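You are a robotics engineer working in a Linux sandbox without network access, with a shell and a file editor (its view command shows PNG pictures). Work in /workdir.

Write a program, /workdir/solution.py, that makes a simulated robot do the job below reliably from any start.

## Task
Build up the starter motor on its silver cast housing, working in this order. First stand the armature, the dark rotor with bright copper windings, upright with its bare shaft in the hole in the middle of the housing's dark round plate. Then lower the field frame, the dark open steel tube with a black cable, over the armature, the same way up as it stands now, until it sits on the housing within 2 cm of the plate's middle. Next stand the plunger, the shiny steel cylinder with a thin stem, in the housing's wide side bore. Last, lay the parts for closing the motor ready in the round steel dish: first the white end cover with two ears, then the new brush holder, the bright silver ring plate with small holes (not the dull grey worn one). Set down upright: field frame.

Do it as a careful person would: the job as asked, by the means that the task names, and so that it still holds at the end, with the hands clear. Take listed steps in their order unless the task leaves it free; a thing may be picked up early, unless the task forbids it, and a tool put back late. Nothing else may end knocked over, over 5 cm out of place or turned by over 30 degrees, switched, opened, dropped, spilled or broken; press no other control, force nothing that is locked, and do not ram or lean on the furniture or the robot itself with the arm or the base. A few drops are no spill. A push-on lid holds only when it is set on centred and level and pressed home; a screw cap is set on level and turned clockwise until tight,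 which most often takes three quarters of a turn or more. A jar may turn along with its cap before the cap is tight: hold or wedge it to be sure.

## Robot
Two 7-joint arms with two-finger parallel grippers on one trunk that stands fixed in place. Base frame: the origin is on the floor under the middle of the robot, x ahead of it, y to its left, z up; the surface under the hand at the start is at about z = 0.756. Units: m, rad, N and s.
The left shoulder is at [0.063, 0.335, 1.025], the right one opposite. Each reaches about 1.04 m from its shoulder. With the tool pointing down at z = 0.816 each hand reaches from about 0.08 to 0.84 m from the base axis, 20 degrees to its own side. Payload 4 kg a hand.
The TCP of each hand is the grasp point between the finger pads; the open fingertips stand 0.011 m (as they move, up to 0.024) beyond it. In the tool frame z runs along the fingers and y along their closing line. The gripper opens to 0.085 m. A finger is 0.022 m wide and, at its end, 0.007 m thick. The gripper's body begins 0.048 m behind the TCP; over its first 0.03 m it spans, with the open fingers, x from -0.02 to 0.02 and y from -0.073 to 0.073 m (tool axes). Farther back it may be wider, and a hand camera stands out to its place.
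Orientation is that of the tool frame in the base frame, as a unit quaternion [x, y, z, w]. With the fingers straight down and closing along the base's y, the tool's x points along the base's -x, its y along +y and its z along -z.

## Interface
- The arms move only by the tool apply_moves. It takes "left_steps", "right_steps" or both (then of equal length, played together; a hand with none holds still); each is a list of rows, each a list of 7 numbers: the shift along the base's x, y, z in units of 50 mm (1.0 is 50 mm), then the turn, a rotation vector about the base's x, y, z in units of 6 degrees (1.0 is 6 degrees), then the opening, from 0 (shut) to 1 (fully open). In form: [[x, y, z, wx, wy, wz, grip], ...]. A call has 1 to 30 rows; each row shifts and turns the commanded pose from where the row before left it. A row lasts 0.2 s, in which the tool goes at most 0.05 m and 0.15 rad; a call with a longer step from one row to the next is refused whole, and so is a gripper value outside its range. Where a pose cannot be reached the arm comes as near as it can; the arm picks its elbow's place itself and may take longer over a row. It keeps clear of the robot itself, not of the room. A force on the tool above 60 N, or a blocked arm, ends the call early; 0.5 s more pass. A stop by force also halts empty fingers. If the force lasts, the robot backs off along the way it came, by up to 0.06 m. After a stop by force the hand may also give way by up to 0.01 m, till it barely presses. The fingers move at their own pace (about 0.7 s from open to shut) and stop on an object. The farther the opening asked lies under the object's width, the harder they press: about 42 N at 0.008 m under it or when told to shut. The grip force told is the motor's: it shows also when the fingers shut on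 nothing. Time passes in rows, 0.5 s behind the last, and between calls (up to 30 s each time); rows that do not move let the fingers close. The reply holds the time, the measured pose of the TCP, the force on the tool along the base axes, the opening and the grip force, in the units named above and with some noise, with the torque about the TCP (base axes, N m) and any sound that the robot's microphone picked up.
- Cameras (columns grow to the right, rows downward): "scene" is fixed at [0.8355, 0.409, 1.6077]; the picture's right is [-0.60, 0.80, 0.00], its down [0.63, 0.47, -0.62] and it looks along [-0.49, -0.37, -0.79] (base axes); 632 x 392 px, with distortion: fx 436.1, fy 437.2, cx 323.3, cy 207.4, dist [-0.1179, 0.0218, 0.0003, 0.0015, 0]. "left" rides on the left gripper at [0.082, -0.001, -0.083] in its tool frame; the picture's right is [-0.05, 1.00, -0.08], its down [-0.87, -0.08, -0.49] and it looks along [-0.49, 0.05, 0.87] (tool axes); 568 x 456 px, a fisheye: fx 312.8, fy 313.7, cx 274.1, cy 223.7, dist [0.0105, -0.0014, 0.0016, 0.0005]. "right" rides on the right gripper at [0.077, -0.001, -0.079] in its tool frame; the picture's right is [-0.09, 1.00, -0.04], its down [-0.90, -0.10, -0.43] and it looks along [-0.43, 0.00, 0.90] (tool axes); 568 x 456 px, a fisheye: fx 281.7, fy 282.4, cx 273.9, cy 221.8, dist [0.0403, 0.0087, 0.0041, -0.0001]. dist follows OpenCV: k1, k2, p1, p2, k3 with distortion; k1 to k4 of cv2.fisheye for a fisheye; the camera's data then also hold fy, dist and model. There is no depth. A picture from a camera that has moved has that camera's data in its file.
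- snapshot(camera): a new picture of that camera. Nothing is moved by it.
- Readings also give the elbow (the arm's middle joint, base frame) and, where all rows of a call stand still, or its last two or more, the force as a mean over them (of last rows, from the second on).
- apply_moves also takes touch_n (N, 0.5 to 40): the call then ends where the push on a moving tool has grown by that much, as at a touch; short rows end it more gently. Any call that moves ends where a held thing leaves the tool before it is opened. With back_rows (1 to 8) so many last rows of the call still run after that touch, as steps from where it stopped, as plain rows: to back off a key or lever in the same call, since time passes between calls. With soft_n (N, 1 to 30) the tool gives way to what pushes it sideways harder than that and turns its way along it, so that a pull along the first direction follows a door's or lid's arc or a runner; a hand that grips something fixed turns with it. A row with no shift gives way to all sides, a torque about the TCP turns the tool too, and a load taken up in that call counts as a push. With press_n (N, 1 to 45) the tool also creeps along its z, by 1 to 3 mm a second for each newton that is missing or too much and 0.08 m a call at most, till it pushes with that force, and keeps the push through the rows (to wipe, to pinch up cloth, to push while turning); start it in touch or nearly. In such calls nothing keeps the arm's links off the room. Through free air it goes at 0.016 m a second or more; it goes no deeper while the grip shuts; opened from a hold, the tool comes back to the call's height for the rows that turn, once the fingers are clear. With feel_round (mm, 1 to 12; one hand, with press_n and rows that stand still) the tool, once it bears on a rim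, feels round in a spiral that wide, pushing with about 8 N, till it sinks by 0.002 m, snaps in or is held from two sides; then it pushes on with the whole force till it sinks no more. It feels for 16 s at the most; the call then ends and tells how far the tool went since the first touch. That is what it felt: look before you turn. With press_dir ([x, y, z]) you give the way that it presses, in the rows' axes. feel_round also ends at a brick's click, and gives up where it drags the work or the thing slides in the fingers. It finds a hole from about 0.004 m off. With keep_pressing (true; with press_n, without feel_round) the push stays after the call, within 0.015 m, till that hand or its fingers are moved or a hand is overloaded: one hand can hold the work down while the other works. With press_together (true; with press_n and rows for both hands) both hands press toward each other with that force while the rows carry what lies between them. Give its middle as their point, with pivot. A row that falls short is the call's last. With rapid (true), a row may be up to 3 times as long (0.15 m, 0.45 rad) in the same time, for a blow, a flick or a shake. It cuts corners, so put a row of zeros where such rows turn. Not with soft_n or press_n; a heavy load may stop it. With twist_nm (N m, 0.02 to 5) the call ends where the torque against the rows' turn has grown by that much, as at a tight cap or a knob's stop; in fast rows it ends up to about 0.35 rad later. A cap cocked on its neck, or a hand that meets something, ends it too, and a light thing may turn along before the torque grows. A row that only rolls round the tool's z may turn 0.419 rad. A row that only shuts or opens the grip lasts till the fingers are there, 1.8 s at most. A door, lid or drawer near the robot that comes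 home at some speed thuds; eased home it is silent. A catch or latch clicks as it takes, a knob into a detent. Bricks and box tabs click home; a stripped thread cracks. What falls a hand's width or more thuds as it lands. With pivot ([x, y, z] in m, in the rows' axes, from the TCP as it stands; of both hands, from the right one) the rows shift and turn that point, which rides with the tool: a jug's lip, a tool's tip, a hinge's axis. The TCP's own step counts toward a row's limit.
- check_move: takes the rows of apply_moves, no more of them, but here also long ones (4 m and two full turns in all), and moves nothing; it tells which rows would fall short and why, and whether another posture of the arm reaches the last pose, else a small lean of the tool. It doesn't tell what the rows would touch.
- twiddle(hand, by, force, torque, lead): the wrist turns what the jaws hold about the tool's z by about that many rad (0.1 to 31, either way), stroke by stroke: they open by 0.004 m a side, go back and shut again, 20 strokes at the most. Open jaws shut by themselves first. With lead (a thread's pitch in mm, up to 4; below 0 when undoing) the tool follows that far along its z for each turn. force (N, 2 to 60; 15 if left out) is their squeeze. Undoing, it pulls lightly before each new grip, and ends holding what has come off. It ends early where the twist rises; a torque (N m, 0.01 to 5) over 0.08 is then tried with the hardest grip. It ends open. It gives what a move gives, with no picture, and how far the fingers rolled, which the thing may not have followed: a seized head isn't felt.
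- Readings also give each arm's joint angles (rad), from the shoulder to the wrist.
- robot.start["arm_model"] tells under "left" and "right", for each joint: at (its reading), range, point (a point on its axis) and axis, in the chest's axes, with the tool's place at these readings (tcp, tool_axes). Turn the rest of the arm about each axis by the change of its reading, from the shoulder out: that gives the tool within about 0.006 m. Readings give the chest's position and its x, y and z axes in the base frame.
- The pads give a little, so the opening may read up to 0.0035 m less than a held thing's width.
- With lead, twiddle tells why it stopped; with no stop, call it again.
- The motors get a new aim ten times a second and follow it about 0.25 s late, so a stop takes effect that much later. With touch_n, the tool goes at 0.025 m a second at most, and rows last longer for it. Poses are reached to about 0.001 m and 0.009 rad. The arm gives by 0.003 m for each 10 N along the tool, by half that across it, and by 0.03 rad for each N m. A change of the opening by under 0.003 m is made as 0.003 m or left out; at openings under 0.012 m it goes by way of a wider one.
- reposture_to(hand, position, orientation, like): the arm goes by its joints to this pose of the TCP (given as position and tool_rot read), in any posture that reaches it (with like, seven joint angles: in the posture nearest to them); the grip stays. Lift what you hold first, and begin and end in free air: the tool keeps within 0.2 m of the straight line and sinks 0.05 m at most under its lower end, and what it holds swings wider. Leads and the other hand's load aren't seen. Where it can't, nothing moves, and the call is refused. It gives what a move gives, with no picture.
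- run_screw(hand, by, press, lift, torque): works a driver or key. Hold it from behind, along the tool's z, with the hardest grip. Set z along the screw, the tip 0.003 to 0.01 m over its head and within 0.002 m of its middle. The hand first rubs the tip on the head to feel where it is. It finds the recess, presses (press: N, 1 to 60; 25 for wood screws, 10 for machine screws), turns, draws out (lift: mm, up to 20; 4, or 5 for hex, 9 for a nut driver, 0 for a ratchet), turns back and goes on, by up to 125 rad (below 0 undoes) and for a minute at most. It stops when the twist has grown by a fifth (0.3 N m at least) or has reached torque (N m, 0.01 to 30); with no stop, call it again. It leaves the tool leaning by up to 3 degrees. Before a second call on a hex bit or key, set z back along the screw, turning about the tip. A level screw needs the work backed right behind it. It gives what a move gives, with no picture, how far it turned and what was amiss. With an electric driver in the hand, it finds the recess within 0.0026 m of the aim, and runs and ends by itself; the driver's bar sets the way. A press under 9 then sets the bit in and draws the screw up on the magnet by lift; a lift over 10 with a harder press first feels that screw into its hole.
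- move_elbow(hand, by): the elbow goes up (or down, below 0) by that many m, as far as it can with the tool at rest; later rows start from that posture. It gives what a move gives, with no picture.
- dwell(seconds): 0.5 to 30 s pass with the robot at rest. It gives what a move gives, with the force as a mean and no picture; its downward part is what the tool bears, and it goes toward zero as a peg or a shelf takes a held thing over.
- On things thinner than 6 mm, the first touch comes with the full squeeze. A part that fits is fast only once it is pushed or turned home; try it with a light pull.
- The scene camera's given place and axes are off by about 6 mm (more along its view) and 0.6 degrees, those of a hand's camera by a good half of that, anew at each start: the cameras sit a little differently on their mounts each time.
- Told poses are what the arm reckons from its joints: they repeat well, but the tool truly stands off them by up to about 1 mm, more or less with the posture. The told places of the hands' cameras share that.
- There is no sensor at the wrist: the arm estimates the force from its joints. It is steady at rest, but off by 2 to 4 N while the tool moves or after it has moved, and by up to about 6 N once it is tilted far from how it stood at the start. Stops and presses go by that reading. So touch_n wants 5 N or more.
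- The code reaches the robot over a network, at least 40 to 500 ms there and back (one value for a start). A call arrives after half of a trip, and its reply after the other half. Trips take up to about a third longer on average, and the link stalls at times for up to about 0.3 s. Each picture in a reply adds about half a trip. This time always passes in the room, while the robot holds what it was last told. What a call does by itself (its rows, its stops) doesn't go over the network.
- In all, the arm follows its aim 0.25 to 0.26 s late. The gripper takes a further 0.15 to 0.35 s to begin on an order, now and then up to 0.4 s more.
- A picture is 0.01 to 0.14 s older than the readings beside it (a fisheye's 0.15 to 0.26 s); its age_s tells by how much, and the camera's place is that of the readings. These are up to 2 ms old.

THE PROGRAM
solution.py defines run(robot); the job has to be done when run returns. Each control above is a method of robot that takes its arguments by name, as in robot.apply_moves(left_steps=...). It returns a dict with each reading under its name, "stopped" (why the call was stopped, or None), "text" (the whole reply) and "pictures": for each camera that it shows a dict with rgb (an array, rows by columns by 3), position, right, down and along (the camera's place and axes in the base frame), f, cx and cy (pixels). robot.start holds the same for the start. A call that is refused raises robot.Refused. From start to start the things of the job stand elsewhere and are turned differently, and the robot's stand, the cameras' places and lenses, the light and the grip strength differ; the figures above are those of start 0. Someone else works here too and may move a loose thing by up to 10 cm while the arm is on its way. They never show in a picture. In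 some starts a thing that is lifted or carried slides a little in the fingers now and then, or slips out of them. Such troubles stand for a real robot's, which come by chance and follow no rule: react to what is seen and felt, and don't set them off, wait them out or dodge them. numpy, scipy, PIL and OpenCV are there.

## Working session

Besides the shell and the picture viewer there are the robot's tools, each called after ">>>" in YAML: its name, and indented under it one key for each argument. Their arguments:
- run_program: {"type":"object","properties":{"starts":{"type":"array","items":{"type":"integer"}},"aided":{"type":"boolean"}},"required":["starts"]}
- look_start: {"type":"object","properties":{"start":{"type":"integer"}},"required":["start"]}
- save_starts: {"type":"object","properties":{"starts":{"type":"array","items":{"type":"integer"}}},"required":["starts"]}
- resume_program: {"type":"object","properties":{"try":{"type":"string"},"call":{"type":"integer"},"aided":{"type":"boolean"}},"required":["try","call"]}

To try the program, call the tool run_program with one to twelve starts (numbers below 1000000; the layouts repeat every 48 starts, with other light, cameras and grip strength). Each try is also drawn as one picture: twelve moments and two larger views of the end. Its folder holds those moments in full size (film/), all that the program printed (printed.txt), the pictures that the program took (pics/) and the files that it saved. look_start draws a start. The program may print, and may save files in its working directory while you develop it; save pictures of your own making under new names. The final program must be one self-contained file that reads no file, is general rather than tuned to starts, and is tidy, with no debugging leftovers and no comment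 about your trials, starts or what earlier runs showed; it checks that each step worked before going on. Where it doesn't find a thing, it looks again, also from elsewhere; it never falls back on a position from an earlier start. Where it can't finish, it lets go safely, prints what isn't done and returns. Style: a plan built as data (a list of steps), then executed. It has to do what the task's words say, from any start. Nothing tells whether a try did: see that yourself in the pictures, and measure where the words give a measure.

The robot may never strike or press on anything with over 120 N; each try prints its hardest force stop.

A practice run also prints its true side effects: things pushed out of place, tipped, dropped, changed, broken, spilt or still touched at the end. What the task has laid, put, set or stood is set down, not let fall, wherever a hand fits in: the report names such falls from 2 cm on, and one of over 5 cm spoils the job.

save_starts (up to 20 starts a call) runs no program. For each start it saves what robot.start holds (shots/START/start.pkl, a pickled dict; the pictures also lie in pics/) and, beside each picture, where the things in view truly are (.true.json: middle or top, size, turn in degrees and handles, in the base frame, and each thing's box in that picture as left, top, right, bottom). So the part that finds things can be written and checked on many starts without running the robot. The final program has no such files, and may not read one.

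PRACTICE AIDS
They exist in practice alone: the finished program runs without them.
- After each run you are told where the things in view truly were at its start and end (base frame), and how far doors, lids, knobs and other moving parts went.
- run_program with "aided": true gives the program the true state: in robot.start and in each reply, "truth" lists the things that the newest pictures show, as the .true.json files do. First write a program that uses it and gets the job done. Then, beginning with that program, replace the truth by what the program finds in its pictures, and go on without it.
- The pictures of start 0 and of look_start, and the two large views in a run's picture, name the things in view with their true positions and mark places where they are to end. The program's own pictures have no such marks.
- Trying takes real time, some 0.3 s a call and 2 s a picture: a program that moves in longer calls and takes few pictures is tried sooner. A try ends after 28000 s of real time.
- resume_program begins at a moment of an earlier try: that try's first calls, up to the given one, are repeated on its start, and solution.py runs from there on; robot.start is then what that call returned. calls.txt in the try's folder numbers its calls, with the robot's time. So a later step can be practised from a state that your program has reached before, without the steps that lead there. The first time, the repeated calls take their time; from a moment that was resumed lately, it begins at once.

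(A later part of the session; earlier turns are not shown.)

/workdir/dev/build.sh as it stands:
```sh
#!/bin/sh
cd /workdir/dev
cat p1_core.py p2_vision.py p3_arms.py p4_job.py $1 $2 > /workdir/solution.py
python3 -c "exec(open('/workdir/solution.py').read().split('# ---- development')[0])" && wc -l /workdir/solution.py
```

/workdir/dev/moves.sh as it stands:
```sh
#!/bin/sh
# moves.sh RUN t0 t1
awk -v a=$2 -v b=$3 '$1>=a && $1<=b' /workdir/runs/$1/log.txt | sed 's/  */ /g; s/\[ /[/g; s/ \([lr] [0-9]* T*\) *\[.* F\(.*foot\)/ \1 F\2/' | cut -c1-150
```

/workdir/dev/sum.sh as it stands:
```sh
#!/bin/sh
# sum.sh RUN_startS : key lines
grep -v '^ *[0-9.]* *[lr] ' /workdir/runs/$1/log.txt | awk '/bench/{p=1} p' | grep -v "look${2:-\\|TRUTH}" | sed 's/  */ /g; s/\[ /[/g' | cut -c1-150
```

View /workdir/view/a.png

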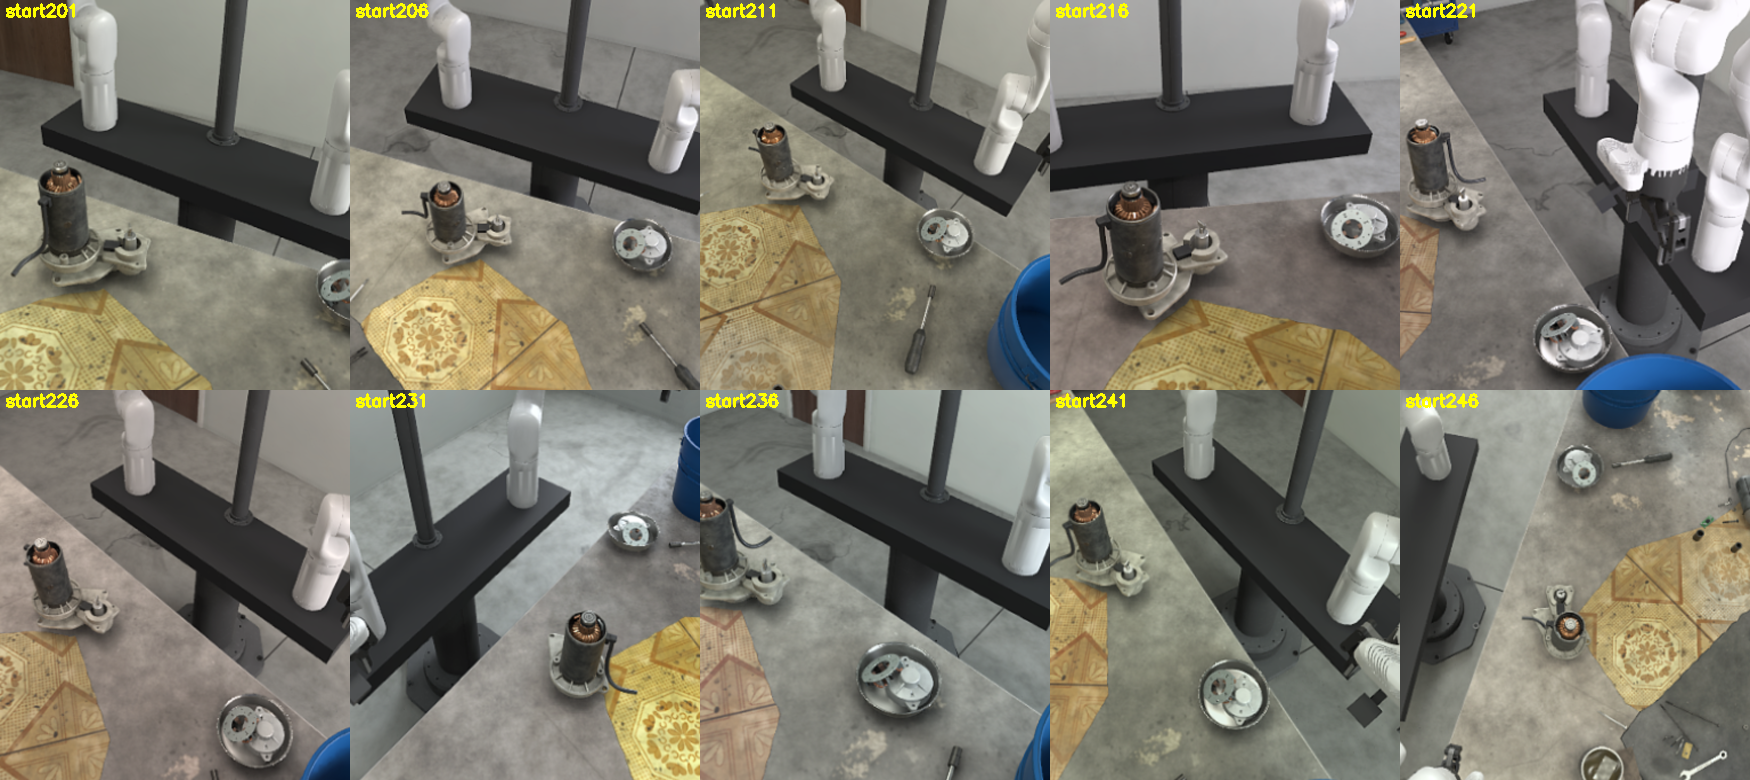

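View /workdir/runs/051_start246/film.png

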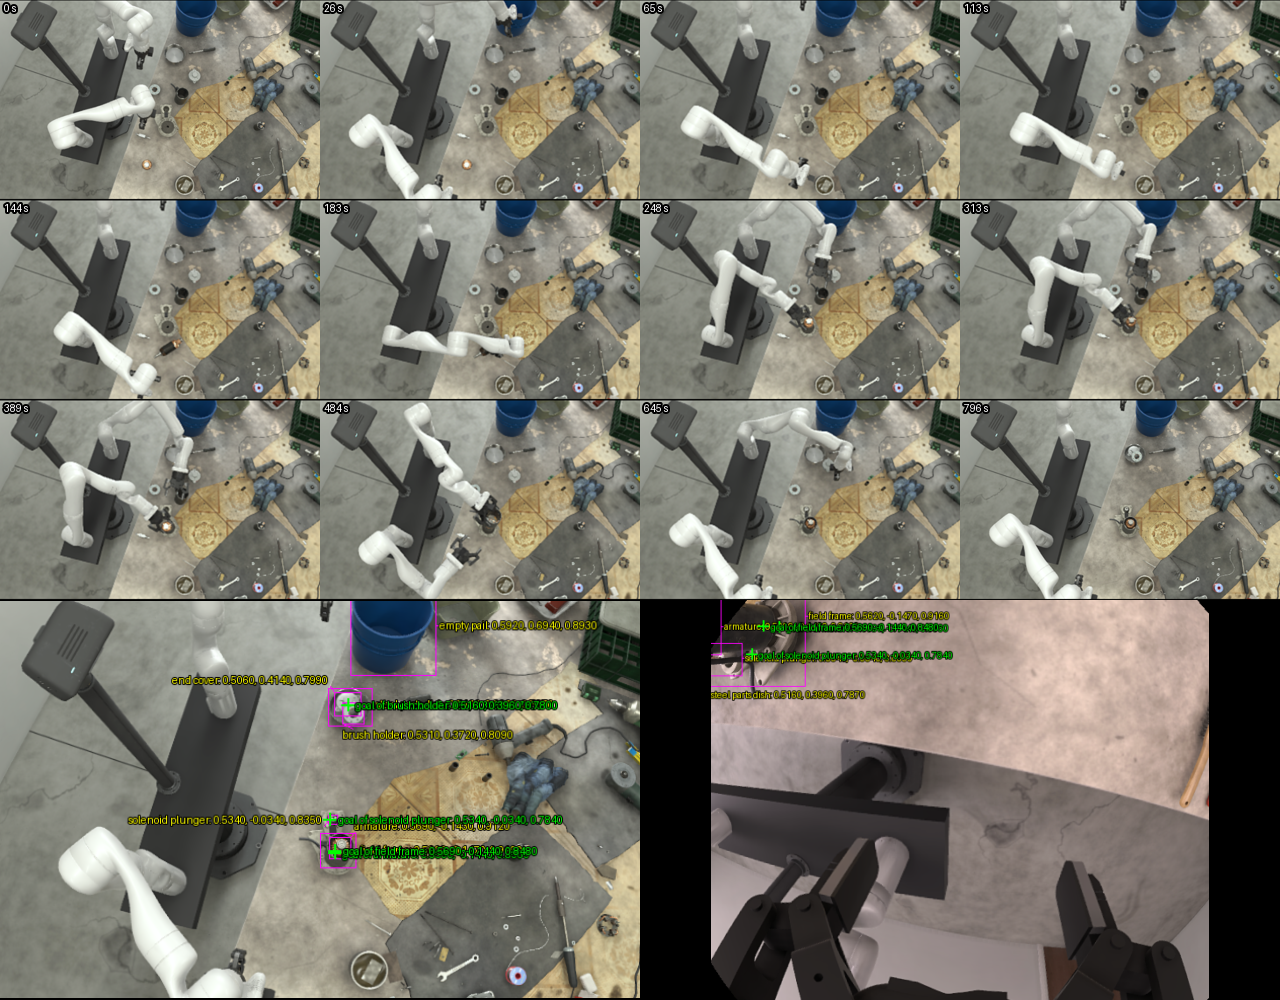

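```bash
cd /workdir/dev; ./build.sh p9_debug.py
```

```text
1575 /workdir/solution.py
```

>>> run_program:
  starts: [246,288,290,291,292,293,295,296,298,300]
  aided: true

```text
start 246: the program ran to its end; ended at 687 s after 283 calls; force stops 0; side effects: none; picture: runs/052_start246/film.png
truly, at the start (base frame, m): armature middle [0.488, -0.393, 0.872], turned 38.0 degrees; housing bearing bore top [0.564, -0.141, 0.806], turned -96.0 degrees; field frame middle [0.605, 0.077, 0.834], turned 166.0 degrees; field frame seat top [0.564, -0.141, 0.848], turned -96.0 degrees; solenoid plunger middle [0.421, -0.222, 0.778], turned -95.0 degrees; plunger bore top [0.532, -0.03, 0.784], turned -96.0 degrees; end cover middle [0.681, 0.263, 0.785], turned -81.0 degrees; screw dish top [0.516, 0.396, 0.78], turned 42.0 degrees; brush holder middle [0.43, 0.104, 0.776], turned 70.0 degrees; drive housing middle [0.551, -0.093, 0.809], turned -96.0 degrees; number two carbon brush middle [0.41, 0.111, 0.775], slid to -0.0 (shut 0.0, open 0.007); number one carbon brush middle [0.437, 0.124, 0.775], slid to -0.0 (shut 0.0, open 0.007); field lead middle [0.565, 0.129, 0.808]
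truly, at the end (base frame, m): armature middle [0.569, -0.126, 0.912], turned 10.0 degrees; housing bearing bore top [0.57, -0.127, 0.806], turned -88.0 degrees; field frame middle [0.562, -0.13, 0.916], turned -159.0 degrees; field frame seat top [0.57, -0.127, 0.848], turned -88.0 degrees; solenoid plunger middle [0.522, -0.021, 0.835], turned -65.0 degrees; plunger bore top [0.523, -0.021, 0.784], turned -88.0 degrees; end cover middle [0.506, 0.413, 0.799], turned -136.0 degrees; screw dish top [0.516, 0.396, 0.78], turned 42.0 degrees; brush holder middle [0.53, 0.372, 0.809], turned 38.0 degrees; empty pail middle [0.592, 0.694, 0.893], turned 60.0 degrees; number two carbon brush middle [0.518, 0.385, 0.82], slid to -0.0 (shut 0.0, open 0.007); number one carbon brush middle [0.547, 0.385, 0.81], slid to -0.0 (shut 0.0, open 0.007); number three carbon brush middle [0.514, 0.359, 0.806], slid to -0.0 (shut 0.0, open 0.007); empty pail handle middle [0.633, 0.766, 0.925], turned to -0.0 degrees (shut 0.0, open 236.0); steel parts dish middle [0.516, 0.396, 0.787], turned 42.0 degrees; number four carbon brush middle [0.542, 0.359, 0.797], slid to -0.0 (shut 0.0, open 0.007)
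truly, parts that move: number two carbon brush slides from 0 (shut) to 7 (open) mm: -0 at the start, -0 to -0 on the way, -0 at the end; number one carbon brush slides from 0 (shut) to 7 (open) mm: -0 at the start, -0 to -0 on the way, -0 at the end; number four carbon brush slides from 0 (shut) to 7 (open) mm: -0 at the start, -0 to -0 on the way, -0 at the end; number three carbon brush slides from 0 (shut) to 7 (open) mm: -0 at the start, -0 to -0 on the way, -0 at the end; shift lever turns from 0 (shut) to 25 (open) degrees: -0 at the start, -0 to -0 on the way, -0 at the end; empty pail handle turns from 0 (shut) to 236 (open) degrees: -0 at the start, -0 to -0 on the way, -0 at the end
stand the armature in the hole of the housing's plate: the armature has slipped from the fingers
stand the armature in the hole of the housing's plate: the armature has slipped from the fingers
stand the armature in the hole of the housing's plate: the housing is not where it was
done: stand the armature in the hole of the housing's plate
done: lower the field frame over the armature
done: stand the plunger in the side bore
done: lay the end cover in the dish
done: lay the new brush holder in the dish

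start 288: the program ran to its end; ended at 1972 s after 1065 calls; force stops 0; side effects: field frame tipped; field frame was let fall 5 cm into its place; picture: runs/052_start288/film.png
truly, at the start (base frame, m): armature middle [0.485, -0.312, 0.861], turned -4.0 degrees; housing bearing bore top [0.553, -0.092, 0.796], turned -84.0 degrees; field frame middle [0.545, 0.143, 0.823], turned -160.0 degrees; field frame seat top [0.553, -0.092, 0.838], turned -84.0 degrees; solenoid plunger middle [0.431, -0.201, 0.767], turned -83.0 degrees; plunger bore top [0.498, 0.009, 0.774], turned -84.0 degrees; end cover middle [0.563, 0.299, 0.775], turned 100.0 degrees; screw dish top [0.408, 0.341, 0.77], turned -44.0 degrees; brush holder middle [0.388, 0.121, 0.765], turned -43.0 degrees; field lead middle [0.484, 0.164, 0.797]; drive housing middle [0.53, -0.048, 0.799], turned -84.0 degrees; number two carbon brush middle [0.402, 0.136, 0.764], slid to -0.0 (shut 0.0, open 0.007); number three carbon brush middle [0.373, 0.135, 0.764], slid to -0.0 (shut 0.0, open 0.007); steel parts dish middle [0.408, 0.341, 0.777], turned -44.0 degrees; number four carbon brush middle [0.374, 0.106, 0.764], slid to -0.0 (shut 0.0, open 0.007); shift lever middle [0.503, 0.0, 0.791], turned to -0.0 degrees (shut 0.0, open 25.0)
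truly, at the end (base frame, m): armature middle [0.553, -0.093, 0.901], turned 8.0 degrees; housing bearing bore top [0.553, -0.092, 0.796], turned -84.0 degrees; field frame middle [0.535, 0.262, 0.798], turned -165.0 degrees; field frame seat top [0.553, -0.092, 0.838], turned -84.0 degrees; solenoid plunger middle [0.431, -0.201, 0.767], turned -83.0 degrees; plunger bore top [0.498, 0.009, 0.774], turned -84.0 degrees; end cover middle [0.598, 0.351, 0.775], turned 92.0 degrees; screw dish top [0.401, 0.344, 0.77], turned -43.0 degrees; brush holder middle [0.388, 0.121, 0.765], turned -43.0 degrees; empty pail handle middle [0.317, 0.691, 0.912], turned to -0.0 degrees (shut 0.0, open 236.0); empty pail middle [0.394, 0.666, 0.881], turned 162.0 degrees; steel parts dish middle [0.401, 0.344, 0.777], turned -43.0 degrees; nut driver middle [0.619, 0.473, 0.771], turned -133.0 degrees
truly, parts that move: number two carbon brush slides from 0 (shut) to 7 (open) mm: -0 at the start, -0 to -0 on the way, -0 at the end; number three carbon brush slides from 0 (shut) to 7 (open) mm: -0 at the start, -0 to -0 on the way, -0 at the end; number four carbon brush slides from 0 (shut) to 7 (open) mm: -0 at the start, -0 to -0 on the way, -0 at the end; shift lever turns from 0 (shut) to 25 (open) degrees: -0 at the start, -0 to -0 on the way, -0 at the end; empty pail handle turns from 0 (shut) to 236 (open) degrees: -0 at the start, -0 to -0 on the way, -0 at the end; number one carbon brush slides from 0 (shut) to 7 (open) mm: -0 at the start, -0 to -0 on the way, -0 at the end; scrap pail handle turns from 0 (shut) to 236 (open) degrees: -0 at the start, -0 to -0 on the way, -0 at the end
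done: stand the armature in the hole of the housing's plate
lower the field frame over the armature: the field frame has slipped from the fingers
lower the field frame over the armature: the field frame is not where it was
lower the field frame over the armature: the field frame is nowhere to be seen
lower the field frame over the armature: the field frame is nowhere to be seen
lower the field frame over the armature: the field frame is nowhere to be seen
lower the field frame over the armature: the field frame is nowhere to be seen
lower the field frame over the armature: the field frame is nowhere to be seen
lower the field frame over the armature: the field frame is nowhere to be seen
lower the field frame over the armature: the field frame is nowhere to be seen
lower the field frame over the armature: the field frame is not where it was
lower the field frame over the armature: the field frame is nowhere to be seen
giving up: it did not work in 10 attempts
not done: lower the field frame over the armature
not done: stand the plunger in the side bore
not done: lay the end cover in the dish
not done: lay the new brush holder in the dish

start 290: the program ran to its end; ended at 457 s after 210 calls; force stops 0; side effects: none; picture: runs/052_start290/film.png
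truly, at the start (base frame, m): armature middle [0.491, -0.474, 0.861], turned 11.0 degrees; housing bearing bore top [0.601, -0.178, 0.795], turned -95.0 degrees; field frame middle [0.641, 0.096, 0.823], turned -95.0 degrees; field frame seat top [0.601, -0.178, 0.837], turned -95.0 degrees; solenoid plunger middle [0.46, -0.261, 0.767], turned -94.0 degrees; end cover middle [0.722, 0.231, 0.774], turned -100.0 degrees; screw dish top [0.528, 0.337, 0.769], turned -135.0 degrees; brush holder middle [0.503, 0.03, 0.765], turned -50.0 degrees; number three carbon brush middle [0.49, 0.046, 0.764], slid to -0.0 (shut 0.0, open 0.007); field lead middle [0.596, 0.049, 0.797]; number one carbon brush middle [0.517, 0.014, 0.764], slid to -0.0 (shut 0.0, open 0.007); steel parts dish middle [0.528, 0.337, 0.776], turned -135.0 degrees; drive housing middle [0.588, -0.13, 0.798], turned -95.0 degrees
truly, at the end (base frame, m): armature middle [0.601, -0.178, 0.901], turned 27.0 degrees; housing bearing bore top [0.601, -0.178, 0.795], turned -95.0 degrees; field frame middle [0.604, -0.186, 0.905], turned -61.0 degrees; field frame seat top [0.601, -0.178, 0.837], turned -95.0 degrees; solenoid plunger middle [0.569, -0.068, 0.824], turned -73.0 degrees; plunger bore top [0.568, -0.068, 0.773], turned -95.0 degrees; end cover middle [0.519, 0.355, 0.788], turned -136.0 degrees; screw dish top [0.528, 0.337, 0.769], turned -135.0 degrees; brush holder middle [0.54, 0.314, 0.795], turned -101.0 degrees; empty pail middle [0.599, 0.6, 0.878], turned 67.0 degrees; empty pail handle middle [0.63, 0.673, 0.909], turned to -0.0 degrees (shut 0.0, open 236.0); number three carbon brush middle [0.544, 0.333, 0.804], slid to -0.0 (shut 0.0, open 0.007); number four carbon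 brush middle [0.521, 0.314, 0.804], slid to -0.0 (shut 0.0, open 0.007); field lead middle [0.593, -0.249, 0.878]; steel parts dish middle [0.528, 0.337, 0.776], turned -135.0 degrees; number two carbon brush middle [0.559, 0.315, 0.786], slid to -0.0 (shut 0.0, open 0.007)
truly, parts that move: number three carbon brush slides from 0 (shut) to 7 (open) mm: -0 at the start, -0 to -0 on the way, -0 at the end; number one carbon brush slides from 0 (shut) to 7 (open) mm: -0 at the start, -0 to -0 on the way, -0 at the end; number two carbon brush slides from 0 (shut) to 7 (open) mm: -0 at the start, -0 to -0 on the way, -0 at the end; shift lever turns from 0 (shut) to 25 (open) degrees: -0 at the start, -0 to -0 on the way, -0 at the end; number four carbon brush slides from 0 (shut) to 7 (open) mm: -0 at the start, -0 to -0 on the way, -0 at the end; empty pail handle turns from 0 (shut) to 236 (open) degrees: -0 at the start, -0 to -0 on the way, -0 at the end
done: stand the armature in the hole of the housing's plate
done: lower the field frame over the armature
done: stand the plunger in the side bore
done: lay the end cover in the dish
done: lay the new brush holder in the dish

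start 291: the program ran to its end; ended at 475 s after 222 calls; force stops 0; side effects: none; picture: runs/052_start291/film.png
truly, at the start (base frame, m): armature middle [0.486, -0.228, 0.864], turned 8.0 degrees; housing bearing bore top [0.625, -0.048, 0.799], turned -87.0 degrees; field frame middle [0.621, 0.229, 0.826], turned -87.0 degrees; field frame seat top [0.625, -0.048, 0.841], turned -87.0 degrees; solenoid plunger middle [0.498, -0.151, 0.77], turned -85.0 degrees; plunger bore top [0.575, 0.056, 0.777], turned -87.0 degrees; end cover middle [0.692, 0.368, 0.778], turned -178.0 degrees; screw dish top [0.489, 0.254, 0.773], turned -84.0 degrees; brush holder middle [0.449, 0.045, 0.768], turned 0.0 degrees; steel parts dish middle [0.489, 0.254, 0.78], turned -84.0 degrees; field lead middle [0.584, 0.176, 0.8]; number two carbon brush middle [0.449, 0.066, 0.767], slid to -0.0 (shut 0.0, open 0.007); number one carbon brush middle [0.47, 0.045, 0.767], slid to -0.0 (shut 0.0, open 0.007); number four carbon brush middle [0.449, 0.024, 0.767], slid to -0.0 (shut 0.0, open 0.007)
truly, at the end (base frame, m): armature middle [0.625, -0.048, 0.904], turned 57.0 degrees; housing bearing bore top [0.625, -0.048, 0.799], turned -87.0 degrees; field frame middle [0.63, -0.054, 0.908], turned -50.0 degrees; field frame seat top [0.625, -0.048, 0.841], turned -87.0 degrees; solenoid plunger middle [0.575, 0.056, 0.828], turned -63.0 degrees; plunger bore top [0.575, 0.056, 0.777], turned -87.0 degrees; end cover middle [0.479, 0.271, 0.792], turned 45.0 degrees; screw dish top [0.488, 0.253, 0.773], turned -84.0 degrees; brush holder middle [0.502, 0.23, 0.799], turned -12.0 degrees; empty pail middle [0.547, 0.741, 0.87], turned 83.0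 degrees; empty pail handle middle [0.556, 0.813, 0.899], turned to -0.0 degrees (shut 0.0, open 236.0)
truly, parts that move: number two carbon brush slides from 0 (shut) to 7 (open) mm: -0 at the start, -0 to -0 on the way, -0 at the end; number one carbon brush slides from 0 (shut) to 7 (open) mm: -0 at the start, -0 to -0 on the way, -0 at the end; number four carbon brush slides from 0 (shut) to 7 (open) mm: -0 at the start, -0 to -0 on the way, -0 at the end; shift lever turns from 0 (shut) to 25 (open) degrees: -0 at the start, -0 to -0 on the way, -0 at the end; number three carbon brush slides from 0 (shut) to 7 (open) mm: -0 at the start, -0 to -0 on the way, -0 at the end; empty pail handle turns from 0 (shut) to 236 (open) degrees: -0 at the start, -0 to -0 on the way, -0 at the end
done: stand the armature in the hole of the housing's plate
done: lower the field frame over the armature
done: stand the plunger in the side bore
lay the end cover in the dish: the end cover has slipped from the fingers
done: lay the end cover in the dish
done: lay the new brush holder in the dish

start 292: the program ran to its end; ended at 464 s after 201 calls; force stops 0; side effects: none; picture: runs/052_start292/film.png
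truly, at the start (base frame, m): armature middle [0.474, -0.498, 0.871], turned -6.0 degrees; housing bearing bore top [0.541, -0.194, 0.806], turned -96.0 degrees; field frame middle [0.597, 0.068, 0.833], turned -147.0 degrees; field frame seat top [0.541, -0.194, 0.848], turned -96.0 degrees; solenoid plunger middle [0.399, -0.274, 0.777], turned -95.0 degrees; plunger bore top [0.509, -0.083, 0.784], turned -96.0 degrees; end cover middle [0.647, 0.194, 0.785], turned 0.0 degrees; screw dish top [0.469, 0.304, 0.78], turned 162.0 degrees; brush holder middle [0.42, 0.071, 0.775], turned 120.0 degrees; field lead middle [0.532, 0.075, 0.807]; number four carbon brush middle [0.438, 0.081, 0.774], slid to -0.0 (shut 0.0, open 0.007); number one carbon brush middle [0.41, 0.089, 0.774], slid to -0.0 (shut 0.0, open 0.007); drive housing middle [0.528, -0.145, 0.809], turned -96.0 degrees; steel parts dish middle [0.469, 0.304, 0.787], turned 162.0 degrees; shift lever middle [0.512, -0.093, 0.8], turned to -0.0 degrees (shut 0.0, open 25.0); foil seal middle [0.717, -0.516, 0.835], its own corners [[0.71, -0.479, 0.834], [0.689, -0.541, 0.835], [0.725, -0.553, 0.834], [0.746, -0.491, 0.835]], 100% lying open
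truly, at the end (base frame, m): armature middle [0.541, -0.195, 0.911], turned 25.0 degrees; housing bearing bore top [0.542, -0.195, 0.806], turned -96.0 degrees; field frame middle [0.546, -0.202, 0.915], turned -62.0 degrees; field frame seat top [0.542, -0.195, 0.848], turned -96.0 degrees; solenoid plunger middle [0.511, -0.084, 0.835], turned -74.0 degrees; plunger bore top [0.51, -0.084, 0.784], turned -96.0 degrees; end cover middle [0.459, 0.321, 0.799], turned 15.0 degrees; screw dish top [0.469, 0.305, 0.78], turned 162.0 degrees; brush holder middle [0.483, 0.279, 0.806], turned 86.0 degrees; empty pail middle [0.571, 0.629, 0.881], turned 49.0 degrees; empty pail handle middle [0.621, 0.686, 0.91], turned to -0.0 degrees (shut 0.0, open 236.0); field lead middle [0.534, -0.266, 0.888]; number one carbon brush middle [0.484, 0.299, 0.814], slid to -0.0 (shut 0.0, open 0.007); number two carbon brush middle [0.464, 0.277, 0.814], slid to -0.0 (shut 0.0, open 0.007); steel parts dish middle [0.469, 0.305, 0.787], turned 162.0 degrees; number four carbon brush middle [0.501, 0.282, 0.796], slid to -0.0 (shut 0.0, open 0.007)
truly, parts that move: number four carbon brush slides from 0 (shut) to 7 (open) mm: -0 at the start, -0 to -0 on the way, -0 at the end; number one carbon brush slides from 0 (shut) to 7 (open) mm: -0 at the start, -0 to -0 on the way, -0 at the end; shift lever turns from 0 (shut) to 25 (open) degrees: -0 at the start, -0 to -0 on the way, -0 at the end; number three carbon brush slides from 0 (shut) to 7 (open) mm: -0 at the start, -0 to -0 on the way, -0 at the end; number two carbon brush slides from 0 (shut) to 7 (open) mm: -0 at the start, -0 to -0 on the way, -0 at the end; empty pail handle turns from 0 (shut) to 236 (open) degrees: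 -0 at the start, -0 to -0 on the way, -0 at the end
done: stand the armature in the hole of the housing's plate
done: lower the field frame over the armature
done: stand the plunger in the side bore
done: lay the end cover in the dish
done: lay the new brush holder in the dish

start 293: the program ran to its end; ended at 482 s after 226 calls; force stops 0; side effects: none; picture: runs/052_start293/film.png
truly, at the start (base frame, m): armature middle [0.628, -0.272, 0.858], turned -54.0 degrees; housing bearing bore top [0.577, -0.117, 0.792], turned -88.0 degrees; field frame middle [0.601, 0.161, 0.82], turned 116.0 degrees; field frame seat top [0.577, -0.117, 0.834], turned -88.0 degrees; solenoid plunger middle [0.448, -0.218, 0.764], turned -86.0 degrees; plunger bore top [0.529, -0.012, 0.77], turned -88.0 degrees; end cover middle [0.642, 0.302, 0.772], turned -93.0 degrees; screw dish top [0.43, 0.382, 0.766], turned 96.0 degrees; brush holder middle [0.441, 0.103, 0.762], turned 50.0 degrees; drive housing middle [0.557, -0.071, 0.795], turned -88.0 degrees; number one carbon brush middle [0.455, 0.119, 0.761], slid to -0.0 (shut 0.0, open 0.007); steel parts dish middle [0.43, 0.382, 0.773], turned 96.0 degrees; field lead middle [0.616, 0.224, 0.794]
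truly, at the end (base frame, m): armature middle [0.577, -0.117, 0.898], turned -39.0 degrees; housing bearing bore top [0.577, -0.117, 0.792], turned -88.0 degrees; field frame middle [0.584, -0.113, 0.902], turned 35.0 degrees; field frame seat top [0.577, -0.117, 0.834], turned -88.0 degrees; solenoid plunger middle [0.529, -0.012, 0.821], turned -65.0 degrees; plunger bore top [0.529, -0.012, 0.77], turned -88.0 degrees; end cover middle [0.421, 0.399, 0.785], turned -134.0 degrees; screw dish top [0.43, 0.382, 0.766], turned 96.0 degrees; brush holder middle [0.445, 0.358, 0.795], turned 22.0 degrees; empty pail middle [0.508, 0.654, 0.872], turned 81.0 degrees; empty pail handle middle [0.52, 0.731, 0.903], turned to -0.0 degrees (shut 0.0, open 236.0); number two carbon brush middle [0.439, 0.375, 0.806], slid to -0.0 (shut 0.0, open 0.007); number three carbon brush middle [0.425, 0.35, 0.796], slid to -0.0 (shut 0.0, open 0.007); number one carbon brush middle [0.464, 0.366, 0.792], slid to -0.0 (shut 0.0, open 0.007); steel parts dish middle [0.43, 0.382, 0.773], turned 96.0 degrees; number four carbon brush middle [0.45, 0.341, 0.783], slid to -0.0 (shut 0.0, open 0.007)
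truly, parts that move: number one carbon brush slides from 0 (shut) to 7 (open) mm: -0 at the start, -0 to -0 on the way, -0 at the end; shift lever turns from 0 (shut) to 25 (open) degrees: -0 at the start, -0 to -0 on the way, -0 at the end; number two carbon brush slides from 0 (shut) to 7 (open) mm: -0 at the start, -0 to -0 on the way, -0 at the end; number three carbon brush slides from 0 (shut) to 7 (open) mm: -0 at the start, -0 to -0 on the way, -0 at the end; empty pail handle turns from 0 (shut) to 236 (open) degrees: -0 at the start, -0 to -0 on the way, -0 at the end; number four carbon brush slides from 0 (shut) to 7 (open) mm: -0 at the start, -0 to -0 on the way, -0 at the end
done: stand the armature in the hole of the housing's plate
done: lower the field frame over the armature
done: stand the plunger in the side bore
done: lay the end cover in the dish
done: lay the new brush holder in the dish

start 295: the program ran to its end; ended at 491 s after 253 calls; force stops 0; side effects: none; picture: runs/052_start295/film.png
truly, at the start (base frame, m): armature middle [0.505, -0.396, 0.872], turned -65.0 degrees; housing bearing bore top [0.535, -0.042, 0.807], turned -87.0 degrees; field frame middle [0.548, 0.189, 0.834], turned -168.0 degrees; field frame seat top [0.535, -0.042, 0.849], turned -87.0 degrees; solenoid plunger middle [0.407, -0.143, 0.778], turned -86.0 degrees; end cover middle [0.605, 0.345, 0.786], turned -105.0 degrees; screw dish top [0.407, 0.433, 0.781], turned 71.0 degrees; brush holder middle [0.371, 0.238, 0.776], turned -59.0 degrees; drive housing middle [0.515, 0.004, 0.81], turned -87.0 degrees; shift lever middle [0.49, 0.053, 0.802], turned to -0.0 degrees (shut 0.0, open 25.0); field lead middle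 [0.49, 0.218, 0.808]; number two carbon brush middle [0.389, 0.249, 0.775], slid to -0.0 (shut 0.0, open 0.007); number three carbon brush middle [0.36, 0.256, 0.775], slid to -0.0 (shut 0.0, open 0.007); steel parts dish middle [0.407, 0.433, 0.788], turned 71.0 degrees; six by eighty-five millimetre hex bolt middle [0.741, -0.2, 0.771], turned 80.0 degrees
truly, at the end (base frame, m): armature middle [0.535, -0.043, 0.912], turned 0.0 degrees; housing bearing bore top [0.536, -0.043, 0.807], turned -88.0 degrees; field frame middle [0.539, -0.036, 0.916], turned 61.0 degrees; field frame seat top [0.536, -0.043, 0.849], turned -88.0 degrees; solenoid plunger middle [0.488, 0.062, 0.836], turned -65.0 degrees; plunger bore top [0.488, 0.062, 0.785], turned -88.0 degrees; end cover middle [0.398, 0.449, 0.8], turned -135.0 degrees; screw dish top [0.407, 0.433, 0.781], turned 71.0 degrees; brush holder middle [0.421, 0.409, 0.807], turned -110.0 degrees; empty pail handle middle [0.383, 0.775, 0.918], turned to -0.0 degrees (shut 0.0, open 236.0); number three carbon brush middle [0.427, 0.427, 0.815], slid to -0.0 (shut 0.0, open 0.007); number four carbon brush middle [0.402, 0.412, 0.815], slid to -0.0 (shut 0.0, open 0.007); empty pail middle [0.455, 0.745, 0.887], turned 157.0 degrees; number two carbon brush middle [0.439, 0.407, 0.797], slid to -0.0 (shut 0.0, open 0.007); number one carbon brush middle [0.414, 0.392, 0.797], slid to -0.0 (shut 0.0, open 0.007); steel parts dish middle [0.407, 0.433, 0.788], turned 71.0 degrees
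truly, parts that move: shift lever turns from 0 (shut) to 25 (open) degrees: -0 at the start, -0 to -0 on the way, -0 at the end; number two carbon brush slides from 0 (shut) to 7 (open) mm: -0 at the start, -0 to -0 on the way, -0 at the end; number three carbon brush slides from 0 (shut) to 7 (open) mm: -0 at the start, -0 to -0 on the way, -0 at the end; number four carbon brush slides from 0 (shut) to 7 (open) mm: -0 at the start, -0 to -0 on the way, -0 at the end; empty pail handle turns from 0 (shut) to 236 (open) degrees: -0 at the start, -0 to -0 on the way, -0 at the end; number one carbon brush slides from 0 (shut) to 7 (open) mm: -0 at the start, -0 to -0 on the way, -0 at the end
done: stand the armature in the hole of the housing's plate
done: lower the field frame over the armature
done: stand the plunger in the side bore
done: lay the end cover in the dish
done: lay the new brush holder in the dish

start 296: the program ran to its end; ended at 508 s after 206 calls; force stops 0; side effects: none; picture: runs/052_start296/film.png
truly, at the start (base frame, m): armature middle [0.545, -0.35, 0.868], turned 92.0 degrees; housing bearing bore top [0.602, -0.179, 0.803], turned -93.0 degrees; field frame middle [0.598, 0.068, 0.83], turned 61.0 degrees; field frame seat top [0.602, -0.179, 0.845], turned -93.0 degrees; solenoid plunger middle [0.466, -0.268, 0.774], turned -91.0 degrees; plunger bore top [0.564, -0.07, 0.781], turned -93.0 degrees; end cover middle [0.69, 0.237, 0.782], turned -95.0 degrees; screw dish top [0.505, 0.298, 0.777], turned -59.0 degrees; brush holder middle [0.442, -0.159, 0.772], turned 105.0 degrees; number three carbon brush middle [0.447, -0.18, 0.771], slid to -0.0 (shut 0.0, open 0.007); steel parts dish middle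 [0.505, 0.298, 0.784], turned -59.0 degrees; drive housing middle [0.587, -0.131, 0.806], turned -93.0 degrees; field lead middle [0.658, 0.093, 0.804]
truly, at the end (base frame, m): armature middle [0.603, -0.179, 0.908], turned 94.0 degrees; housing bearing bore top [0.602, -0.179, 0.803], turned -93.0 degrees; field frame middle [0.608, -0.176, 0.912], turned 26.0 degrees; field frame seat top [0.602, -0.179, 0.845], turned -93.0 degrees; solenoid plunger middle [0.563, -0.07, 0.832], turned -69.0 degrees; plunger bore top [0.564, -0.07, 0.781], turned -93.0 degrees; end cover middle [0.494, 0.315, 0.796], turned -135.0 degrees; screw dish top [0.505, 0.298, 0.777], turned -59.0 degrees; brush holder middle [0.522, 0.275, 0.803], turned 93.0 degrees; empty pail middle [0.574, 0.681, 0.889], turned 79.0 degrees; empty pail handle middle [0.59, 0.761, 0.921], turned to -0.0 degrees (shut 0.0, open 236.0); number one carbon brush middle [0.521, 0.294, 0.811], slid to -0.0 (shut 0.0, open 0.007); number two carbon brush middle [0.502, 0.271, 0.809], slid to -0.0 (shut 0.0, open 0.007); steel parts dish middle [0.505, 0.298, 0.784], turned -59.0 degrees
truly, parts that move: number three carbon brush slides from 0 (shut) to 7 (open) mm: -0 at the start, -0 to -0 on the way, -0 at the end; number four carbon brush slides from 0 (shut) to 7 (open) mm: -0 at the start, -0 to -0 on the way, -0 at the end; number one carbon brush slides from 0 (shut) to 7 (open) mm: -0 at the start, -0 to -0 on the way, -0 at the end; number two carbon brush slides from 0 (shut) to 7 (open) mm: -0 at the start, -0 to -0 on the way, -0 at the end; shift lever turns from 0 (shut) to 25 (open) degrees: -0 at the start, -0 to -0 on the way, -0 at the end; empty pail handle turns from 0 (shut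) to 236 (open) degrees: -0 at the start, -0 to -0 on the way, -0 at the end; scrap pail handle turns from 0 (shut) to 236 (open) degrees: -0 at the start, -0 to -0 on the way, -0 at the end
done: stand the armature in the hole of the housing's plate
done: lower the field frame over the armature
done: stand the plunger in the side bore
done: lay the end cover in the dish
done: lay the new brush holder in the dish

start 298: the program ran to its end; ended at 410 s after 196 calls; force stops 0; side effects: none; picture: runs/052_start298/film.png
truly, at the start (base frame, m): armature middle [0.548, -0.314, 0.872], turned -156.0 degrees; housing bearing bore top [0.594, -0.126, 0.807], turned -91.0 degrees; field frame middle [0.602, 0.248, 0.834], turned 85.0 degrees; field frame seat top [0.594, -0.126, 0.849], turned -91.0 degrees; solenoid plunger middle [0.461, -0.22, 0.778], turned -89.0 degrees; plunger bore top [0.552, -0.018, 0.785], turned -91.0 degrees; end cover middle [0.488, 0.427, 0.786], turned 165.0 degrees; screw dish top [0.459, 0.246, 0.781], turned -77.0 degrees; brush holder middle [0.467, 0.088, 0.776], turned -109.0 degrees; drive housing middle [0.577, -0.079, 0.81], turned -91.0 degrees; steel parts dish middle [0.459, 0.246, 0.788], turned -77.0 degrees; number three carbon brush middle [0.474, 0.108, 0.775], slid to -0.0 (shut 0.0, open 0.007); field lead middle [0.647, 0.296, 0.808]
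truly, at the end (base frame, m): armature middle [0.595, -0.126, 0.912], turned -110.0 degrees; housing bearing bore top [0.594, -0.126, 0.807], turned -91.0 degrees; field frame middle [0.602, -0.123, 0.916], turned 22.0 degrees; field frame seat top [0.594, -0.126, 0.849], turned -91.0 degrees; solenoid plunger middle [0.552, -0.018, 0.836], turned -68.0 degrees; plunger bore top [0.552, -0.018, 0.785], turned -91.0 degrees; end cover middle [0.448, 0.263, 0.8], turned -149.0 degrees; screw dish top [0.458, 0.247, 0.781], turned -77.0 degrees; brush holder middle [0.472, 0.221, 0.809], turned -154.0 degrees; empty pail handle middle [0.487, 0.666, 0.908], turned to -0.0 degrees (shut 0.0, open 236.0); empty pail middle [0.539, 0.615, 0.879], turned 136.0 degrees; number four carbon brush middle [0.464, 0.238, 0.82], slid to -0.0 (shut 0.0, open 0.007)
truly, parts that move: number three carbon brush slides from 0 (shut) to 7 (open) mm: -0 at the start, -0 to -0 on the way, -0 at the end; number two carbon brush slides from 0 (shut) to 7 (open) mm: -0 at the start, -0 to -0 on the way, -0 at the end; number one carbon brush slides from 0 (shut) to 7 (open) mm: -0 at the start, -0 to -0 on the way, -0 at the end; shift lever turns from 0 (shut) to 25 (open) degrees: -0 at the start, -0 to -0 on the way, -0 at the end; number four carbon brush slides from 0 (shut) to 7 (open) mm: -0 at the start, -0 to -0 on the way, -0 at the end; empty pail handle turns from 0 (shut) to 236 (open) degrees: -0 at the start, -0 to -0 on the way, -0 at the end
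done: stand the armature in the hole of the housing's plate
done: lower the field frame over the armature
done: stand the plunger in the side bore
done: lay the end cover in the dish
done: lay the new brush holder in the dish

start 300: the program ran to its end; ended at 473 s after 227 calls; force stops 0; side effects: none; picture: runs/052_start300/film.png
truly, at the start (base frame, m): armature middle [0.542, -0.502, 0.869], turned 31.0 degrees; housing bearing bore top [0.569, -0.111, 0.803], turned -88.0 degrees; field frame middle [0.554, 0.124, 0.831], turned 94.0 degrees; field frame seat top [0.569, -0.111, 0.845], turned -88.0 degrees; solenoid plunger middle [0.439, -0.21, 0.775], turned -87.0 degrees; end cover middle [0.639, 0.32, 0.782], turned -95.0 degrees; screw dish top [0.463, 0.336, 0.777], turned 165.0 degrees; brush holder middle [0.399, 0.001, 0.773], turned -118.0 degrees; field lead middle [0.59, 0.178, 0.804]; shift lever middle [0.526, -0.015, 0.798], turned to -0.0 degrees (shut 0.0, open 25.0); number three carbon brush middle [0.409, 0.02, 0.772], slid to -0.0 (shut 0.0, open 0.007); drive housing middle [0.55, -0.065, 0.806], turned -88.0 degrees; number two carbon brush middle [0.418, -0.008, 0.772], slid to -0.0 (shut 0.0, open 0.007); number one carbon brush middle [0.389, -0.017, 0.772], slid to -0.0 (shut 0.0, open 0.007); steel parts dish middle [0.463, 0.336, 0.784], turned 165.0 degrees
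truly, at the end (base frame, m): armature middle [0.569, -0.111, 0.909], turned 46.0 degrees; housing bearing bore top [0.569, -0.111, 0.803], turned -89.0 degrees; field frame middle [0.576, -0.106, 0.913], turned 43.0 degrees; field frame seat top [0.569, -0.111, 0.845], turned -89.0 degrees; solenoid plunger middle [0.523, -0.006, 0.832], turned -66.0 degrees; plunger bore top [0.523, -0.005, 0.781], turned -89.0 degrees; end cover middle [0.454, 0.353, 0.796], turned -136.0 degrees; screw dish top [0.463, 0.336, 0.777], turned 165.0 degrees; brush holder middle [0.474, 0.308, 0.804], turned -141.0 degrees; empty pail middle [0.46, 0.724, 0.879], turned 107.0 degrees; empty pail handle middle [0.438, 0.796, 0.909], turned to -0.0 degrees (shut 0.0, open 236.0); number four carbon brush middle [0.459, 0.32, 0.813], slid to -0.0 (shut 0.0, open 0.007); number three carbon brush middle [0.489, 0.321, 0.813], slid to -0.0 (shut 0.0, open 0.007); steel parts dish middle [0.463, 0.336, 0.784], turned 165.0 degrees; nut driver middle [0.617, 0.516, 0.777], turned -85.0 degrees; number one carbon brush middle [0.46, 0.297, 0.794], slid to -0.0 (shut 0.0, open 0.007)
truly, parts that move: shift lever turns from 0 (shut) to 25 (open) degrees: -0 at the start, -0 to -0 on the way, -0 at the end; number three carbon brush slides from 0 (shut) to 7 (open) mm: -0 at the start, -0 to -0 on the way, -0 at the end; number two carbon brush slides from 0 (shut) to 7 (open) mm: -0 at the start, -0 to -0 on the way, -0 at the end; number one carbon brush slides from 0 (shut) to 7 (open) mm: -0 at the start, -0 to -0 on the way, -0 at the end; number four carbon brush slides from 0 (shut) to 7 (open) mm: -0 at the start, -0 to -0 on the way, -0 at the end; empty pail handle turns from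 0 (shut) to 236 (open) degrees: -0 at the start, -0 to -0 on the way, -0 at the end
done: stand the armature in the hole of the housing's plate
done: lower the field frame over the armature
done: stand the plunger in the side bore
lay the end cover in the dish: the fingers did not close on the end cover
done: lay the end cover in the dish
done: lay the new brush holder in the dish
```

```bash
cd /workdir/dev; ./sum.sh 052_start288 " " | sed -n '/STEP 1/,$p' | head -24; T=$(grep -m1 "GRIP field frame" ../runs/052_start288/log.txt | awk '{print $1}'); ./moves.sh 052_start288 $T $(echo "$T+32" | bc 2>/dev/null || python3 -c "print($T+32)"); grep -l "field frame has slipped\|frame.*left the tool" ../runs/*/printed.txt
```

```text
 153.3 STEP 1 field frame call 70
 169.2 GRIP field frame left 105 -48 200 [550.2 144.5 863.6] z[40.7 12.4 -38.3] x17 0.5s
 169.2 confirm field frame [0.71] [-0.9 0.2 -0. ]
 169.2 TRUTH field frame [0.545, 0.143, 0.823] -160.0 0 [0.756, 0.891]
 183.3 TROUBLE the field frame has slipped from the fingers [552.6 145.1 866.6] []
 189.4 SEARCH field frame
 204.4 settle grease tin False [0.0, 0.0, 0.0, 0.0, 0.0, 0.0] 0.0s
 204.4 settle field frame False [0.38, 0.37, 0.37, 0.36, 0.35, 0.35] 3.9s
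 204.4 TRUTH field frame [0.535, 0.262, 0.798] -165.0 90 [0.742, 0.853]
 220.8 settle grease tin False [0.48, 0.48, 0.48, 0.48, 0.48, 0.48] 0.2s
 220.8 settle field frame False [0.36, 0.36, 0.36, 0.35, 0.35, 0.34] 4.1s
 220.8 TRUTH field frame [0.535, 0.262, 0.798] -165.0 90 [0.742, 0.853]
 238.8 settle grease tin False [0.0, 0.0, 0.0, 0.0, 0.0, 0.0] 0.0s
 238.8 settle field frame False [0.5, 0.48, 0.48, 0.48, 0.46, 0.46] 4.3s
 238.8 TRUTH field frame [0.535, 0.262, 0.798] -165.0 90 [0.742, 0.853]
 259.8 settle grease tin [781.9 -369.8 756.1] z[-0. 0. 57.3] x0 [0.9, 0.9, 0.9, 0.9, 0.9, 0.9] 0.3s
 259.8 settle field frame [554.5 -75.8 772. ] z[-0.6 -15.8 55.1] x112 [0.6, 0.57, 0.53, 0.51, 0.51, 0.49] 4.4s
 259.8 TRUTH field frame [0.535, 0.262, 0.798] -165.0 90 [0.742, 0.853]
 259.8 ERROR field frame 4.54
 259.8 ERROR field frame 4.54
 281.2 GRIP field frame right 105 -48 -40 [552.5 -108.1 874.7] z[14.1 49.3 -25.6] x63 0.4s
 281.2 TROUBLE the field frame is not where it was [0.35]
 281.2 SEARCH field frame
 295.4 settle grease tin [782.6 -369.9 756.1] z[-0. 0. 57.3] x0 [0.91, 0.9, 0.9, 0.9, 0.9, 0.9] 0.3s
 169.2 l 16 [550.4 143.9 928.2] z[40.6 12.7 -38.4] x17 F [0.9 1.5 -1.2] w85.3 e13/61 
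 169.2 GRIP field frame left 105 -48 200 [550.2 144.5 863.6] z[40.7 12.4 -38.3] x17 0.5s
 169.2 look 19 left
 169.2 confirm field frame [0.71] [-0.9 0.2 -0. ]
 169.2 TRUTH field frame [0.545, 0.143, 0.823] -160.0 0 [0.756, 0.891]
 171.1 l 5 [549.6 145.3 911.5] z[40.8 12.3 -38.3] x17 F [0.2 1.6 -0.1] w85.3 e16/59 
 174.2 l 12 T [549.7 145.1 864.1] z[40.8 12.4 -38.3] x17 F [-0.5 1.4 -2.6] w85.3 e23/52 
 175.4 l 3 [548.6 144.5 862.6] z[40.6 12.7 -38.4] x17 F [-1. 0.9 -1.2] w85.3 e22/52 
 176.9 l 4 [548.6 144.5 862.6] z[40.6 12.7 -38.4] x17 F [-1. 0.7 -1.2] w85.3 e22/52 
 178.7 l 4 [547.8 144.9 864. ] z[40.6 12.4 -38.5] x17 F [-4.4 1.5 0.3] w77.5 e23/52 
 181.4 l 10 [549. 144.8 892.9] z[40.5 12.6 -38.5] x17 F [1.4 0.5 -17.3] w77.5 e18/57 
 183.3 TROUBLE the field frame has slipped from the fingers [552.6 145.1 866.6] []
 185.1 l 4 [548.9 144.4 974.3] z[40.6 12.6 -38.4] x16 F [0.6 1.7 -1.2] w66.4 e9/64 
 187.0 l 4 [548.9 144.4 974.4] z[40.6 12.7 -38.4] x17 F [0.6 1.7 -1.2] w85.3 e9/64 
 189.4 l 9 [548.5 143.8 1039.7] z[40.6 12.7 -38.4] x17 F [0.3 0.5 -0.7] w85.3 e6/67 
 189.4 SEARCH field frame
 192.2 l 9 [471.4 72.3 1078.5] z[31.9 18.4 -43.9] x30 F [-1.1 0.7 -0.8] w85.3 e5/66 
 192.2 look 20 left
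 198.1 l 19 [479.8 226.7 1078.5] z[18.3 -32. -43.8] x-60 F [-0.7 0.5 -1.3] w85.3 e2/69 
 198.1 look 21 left
../runs/052_start288/printed.txt
```

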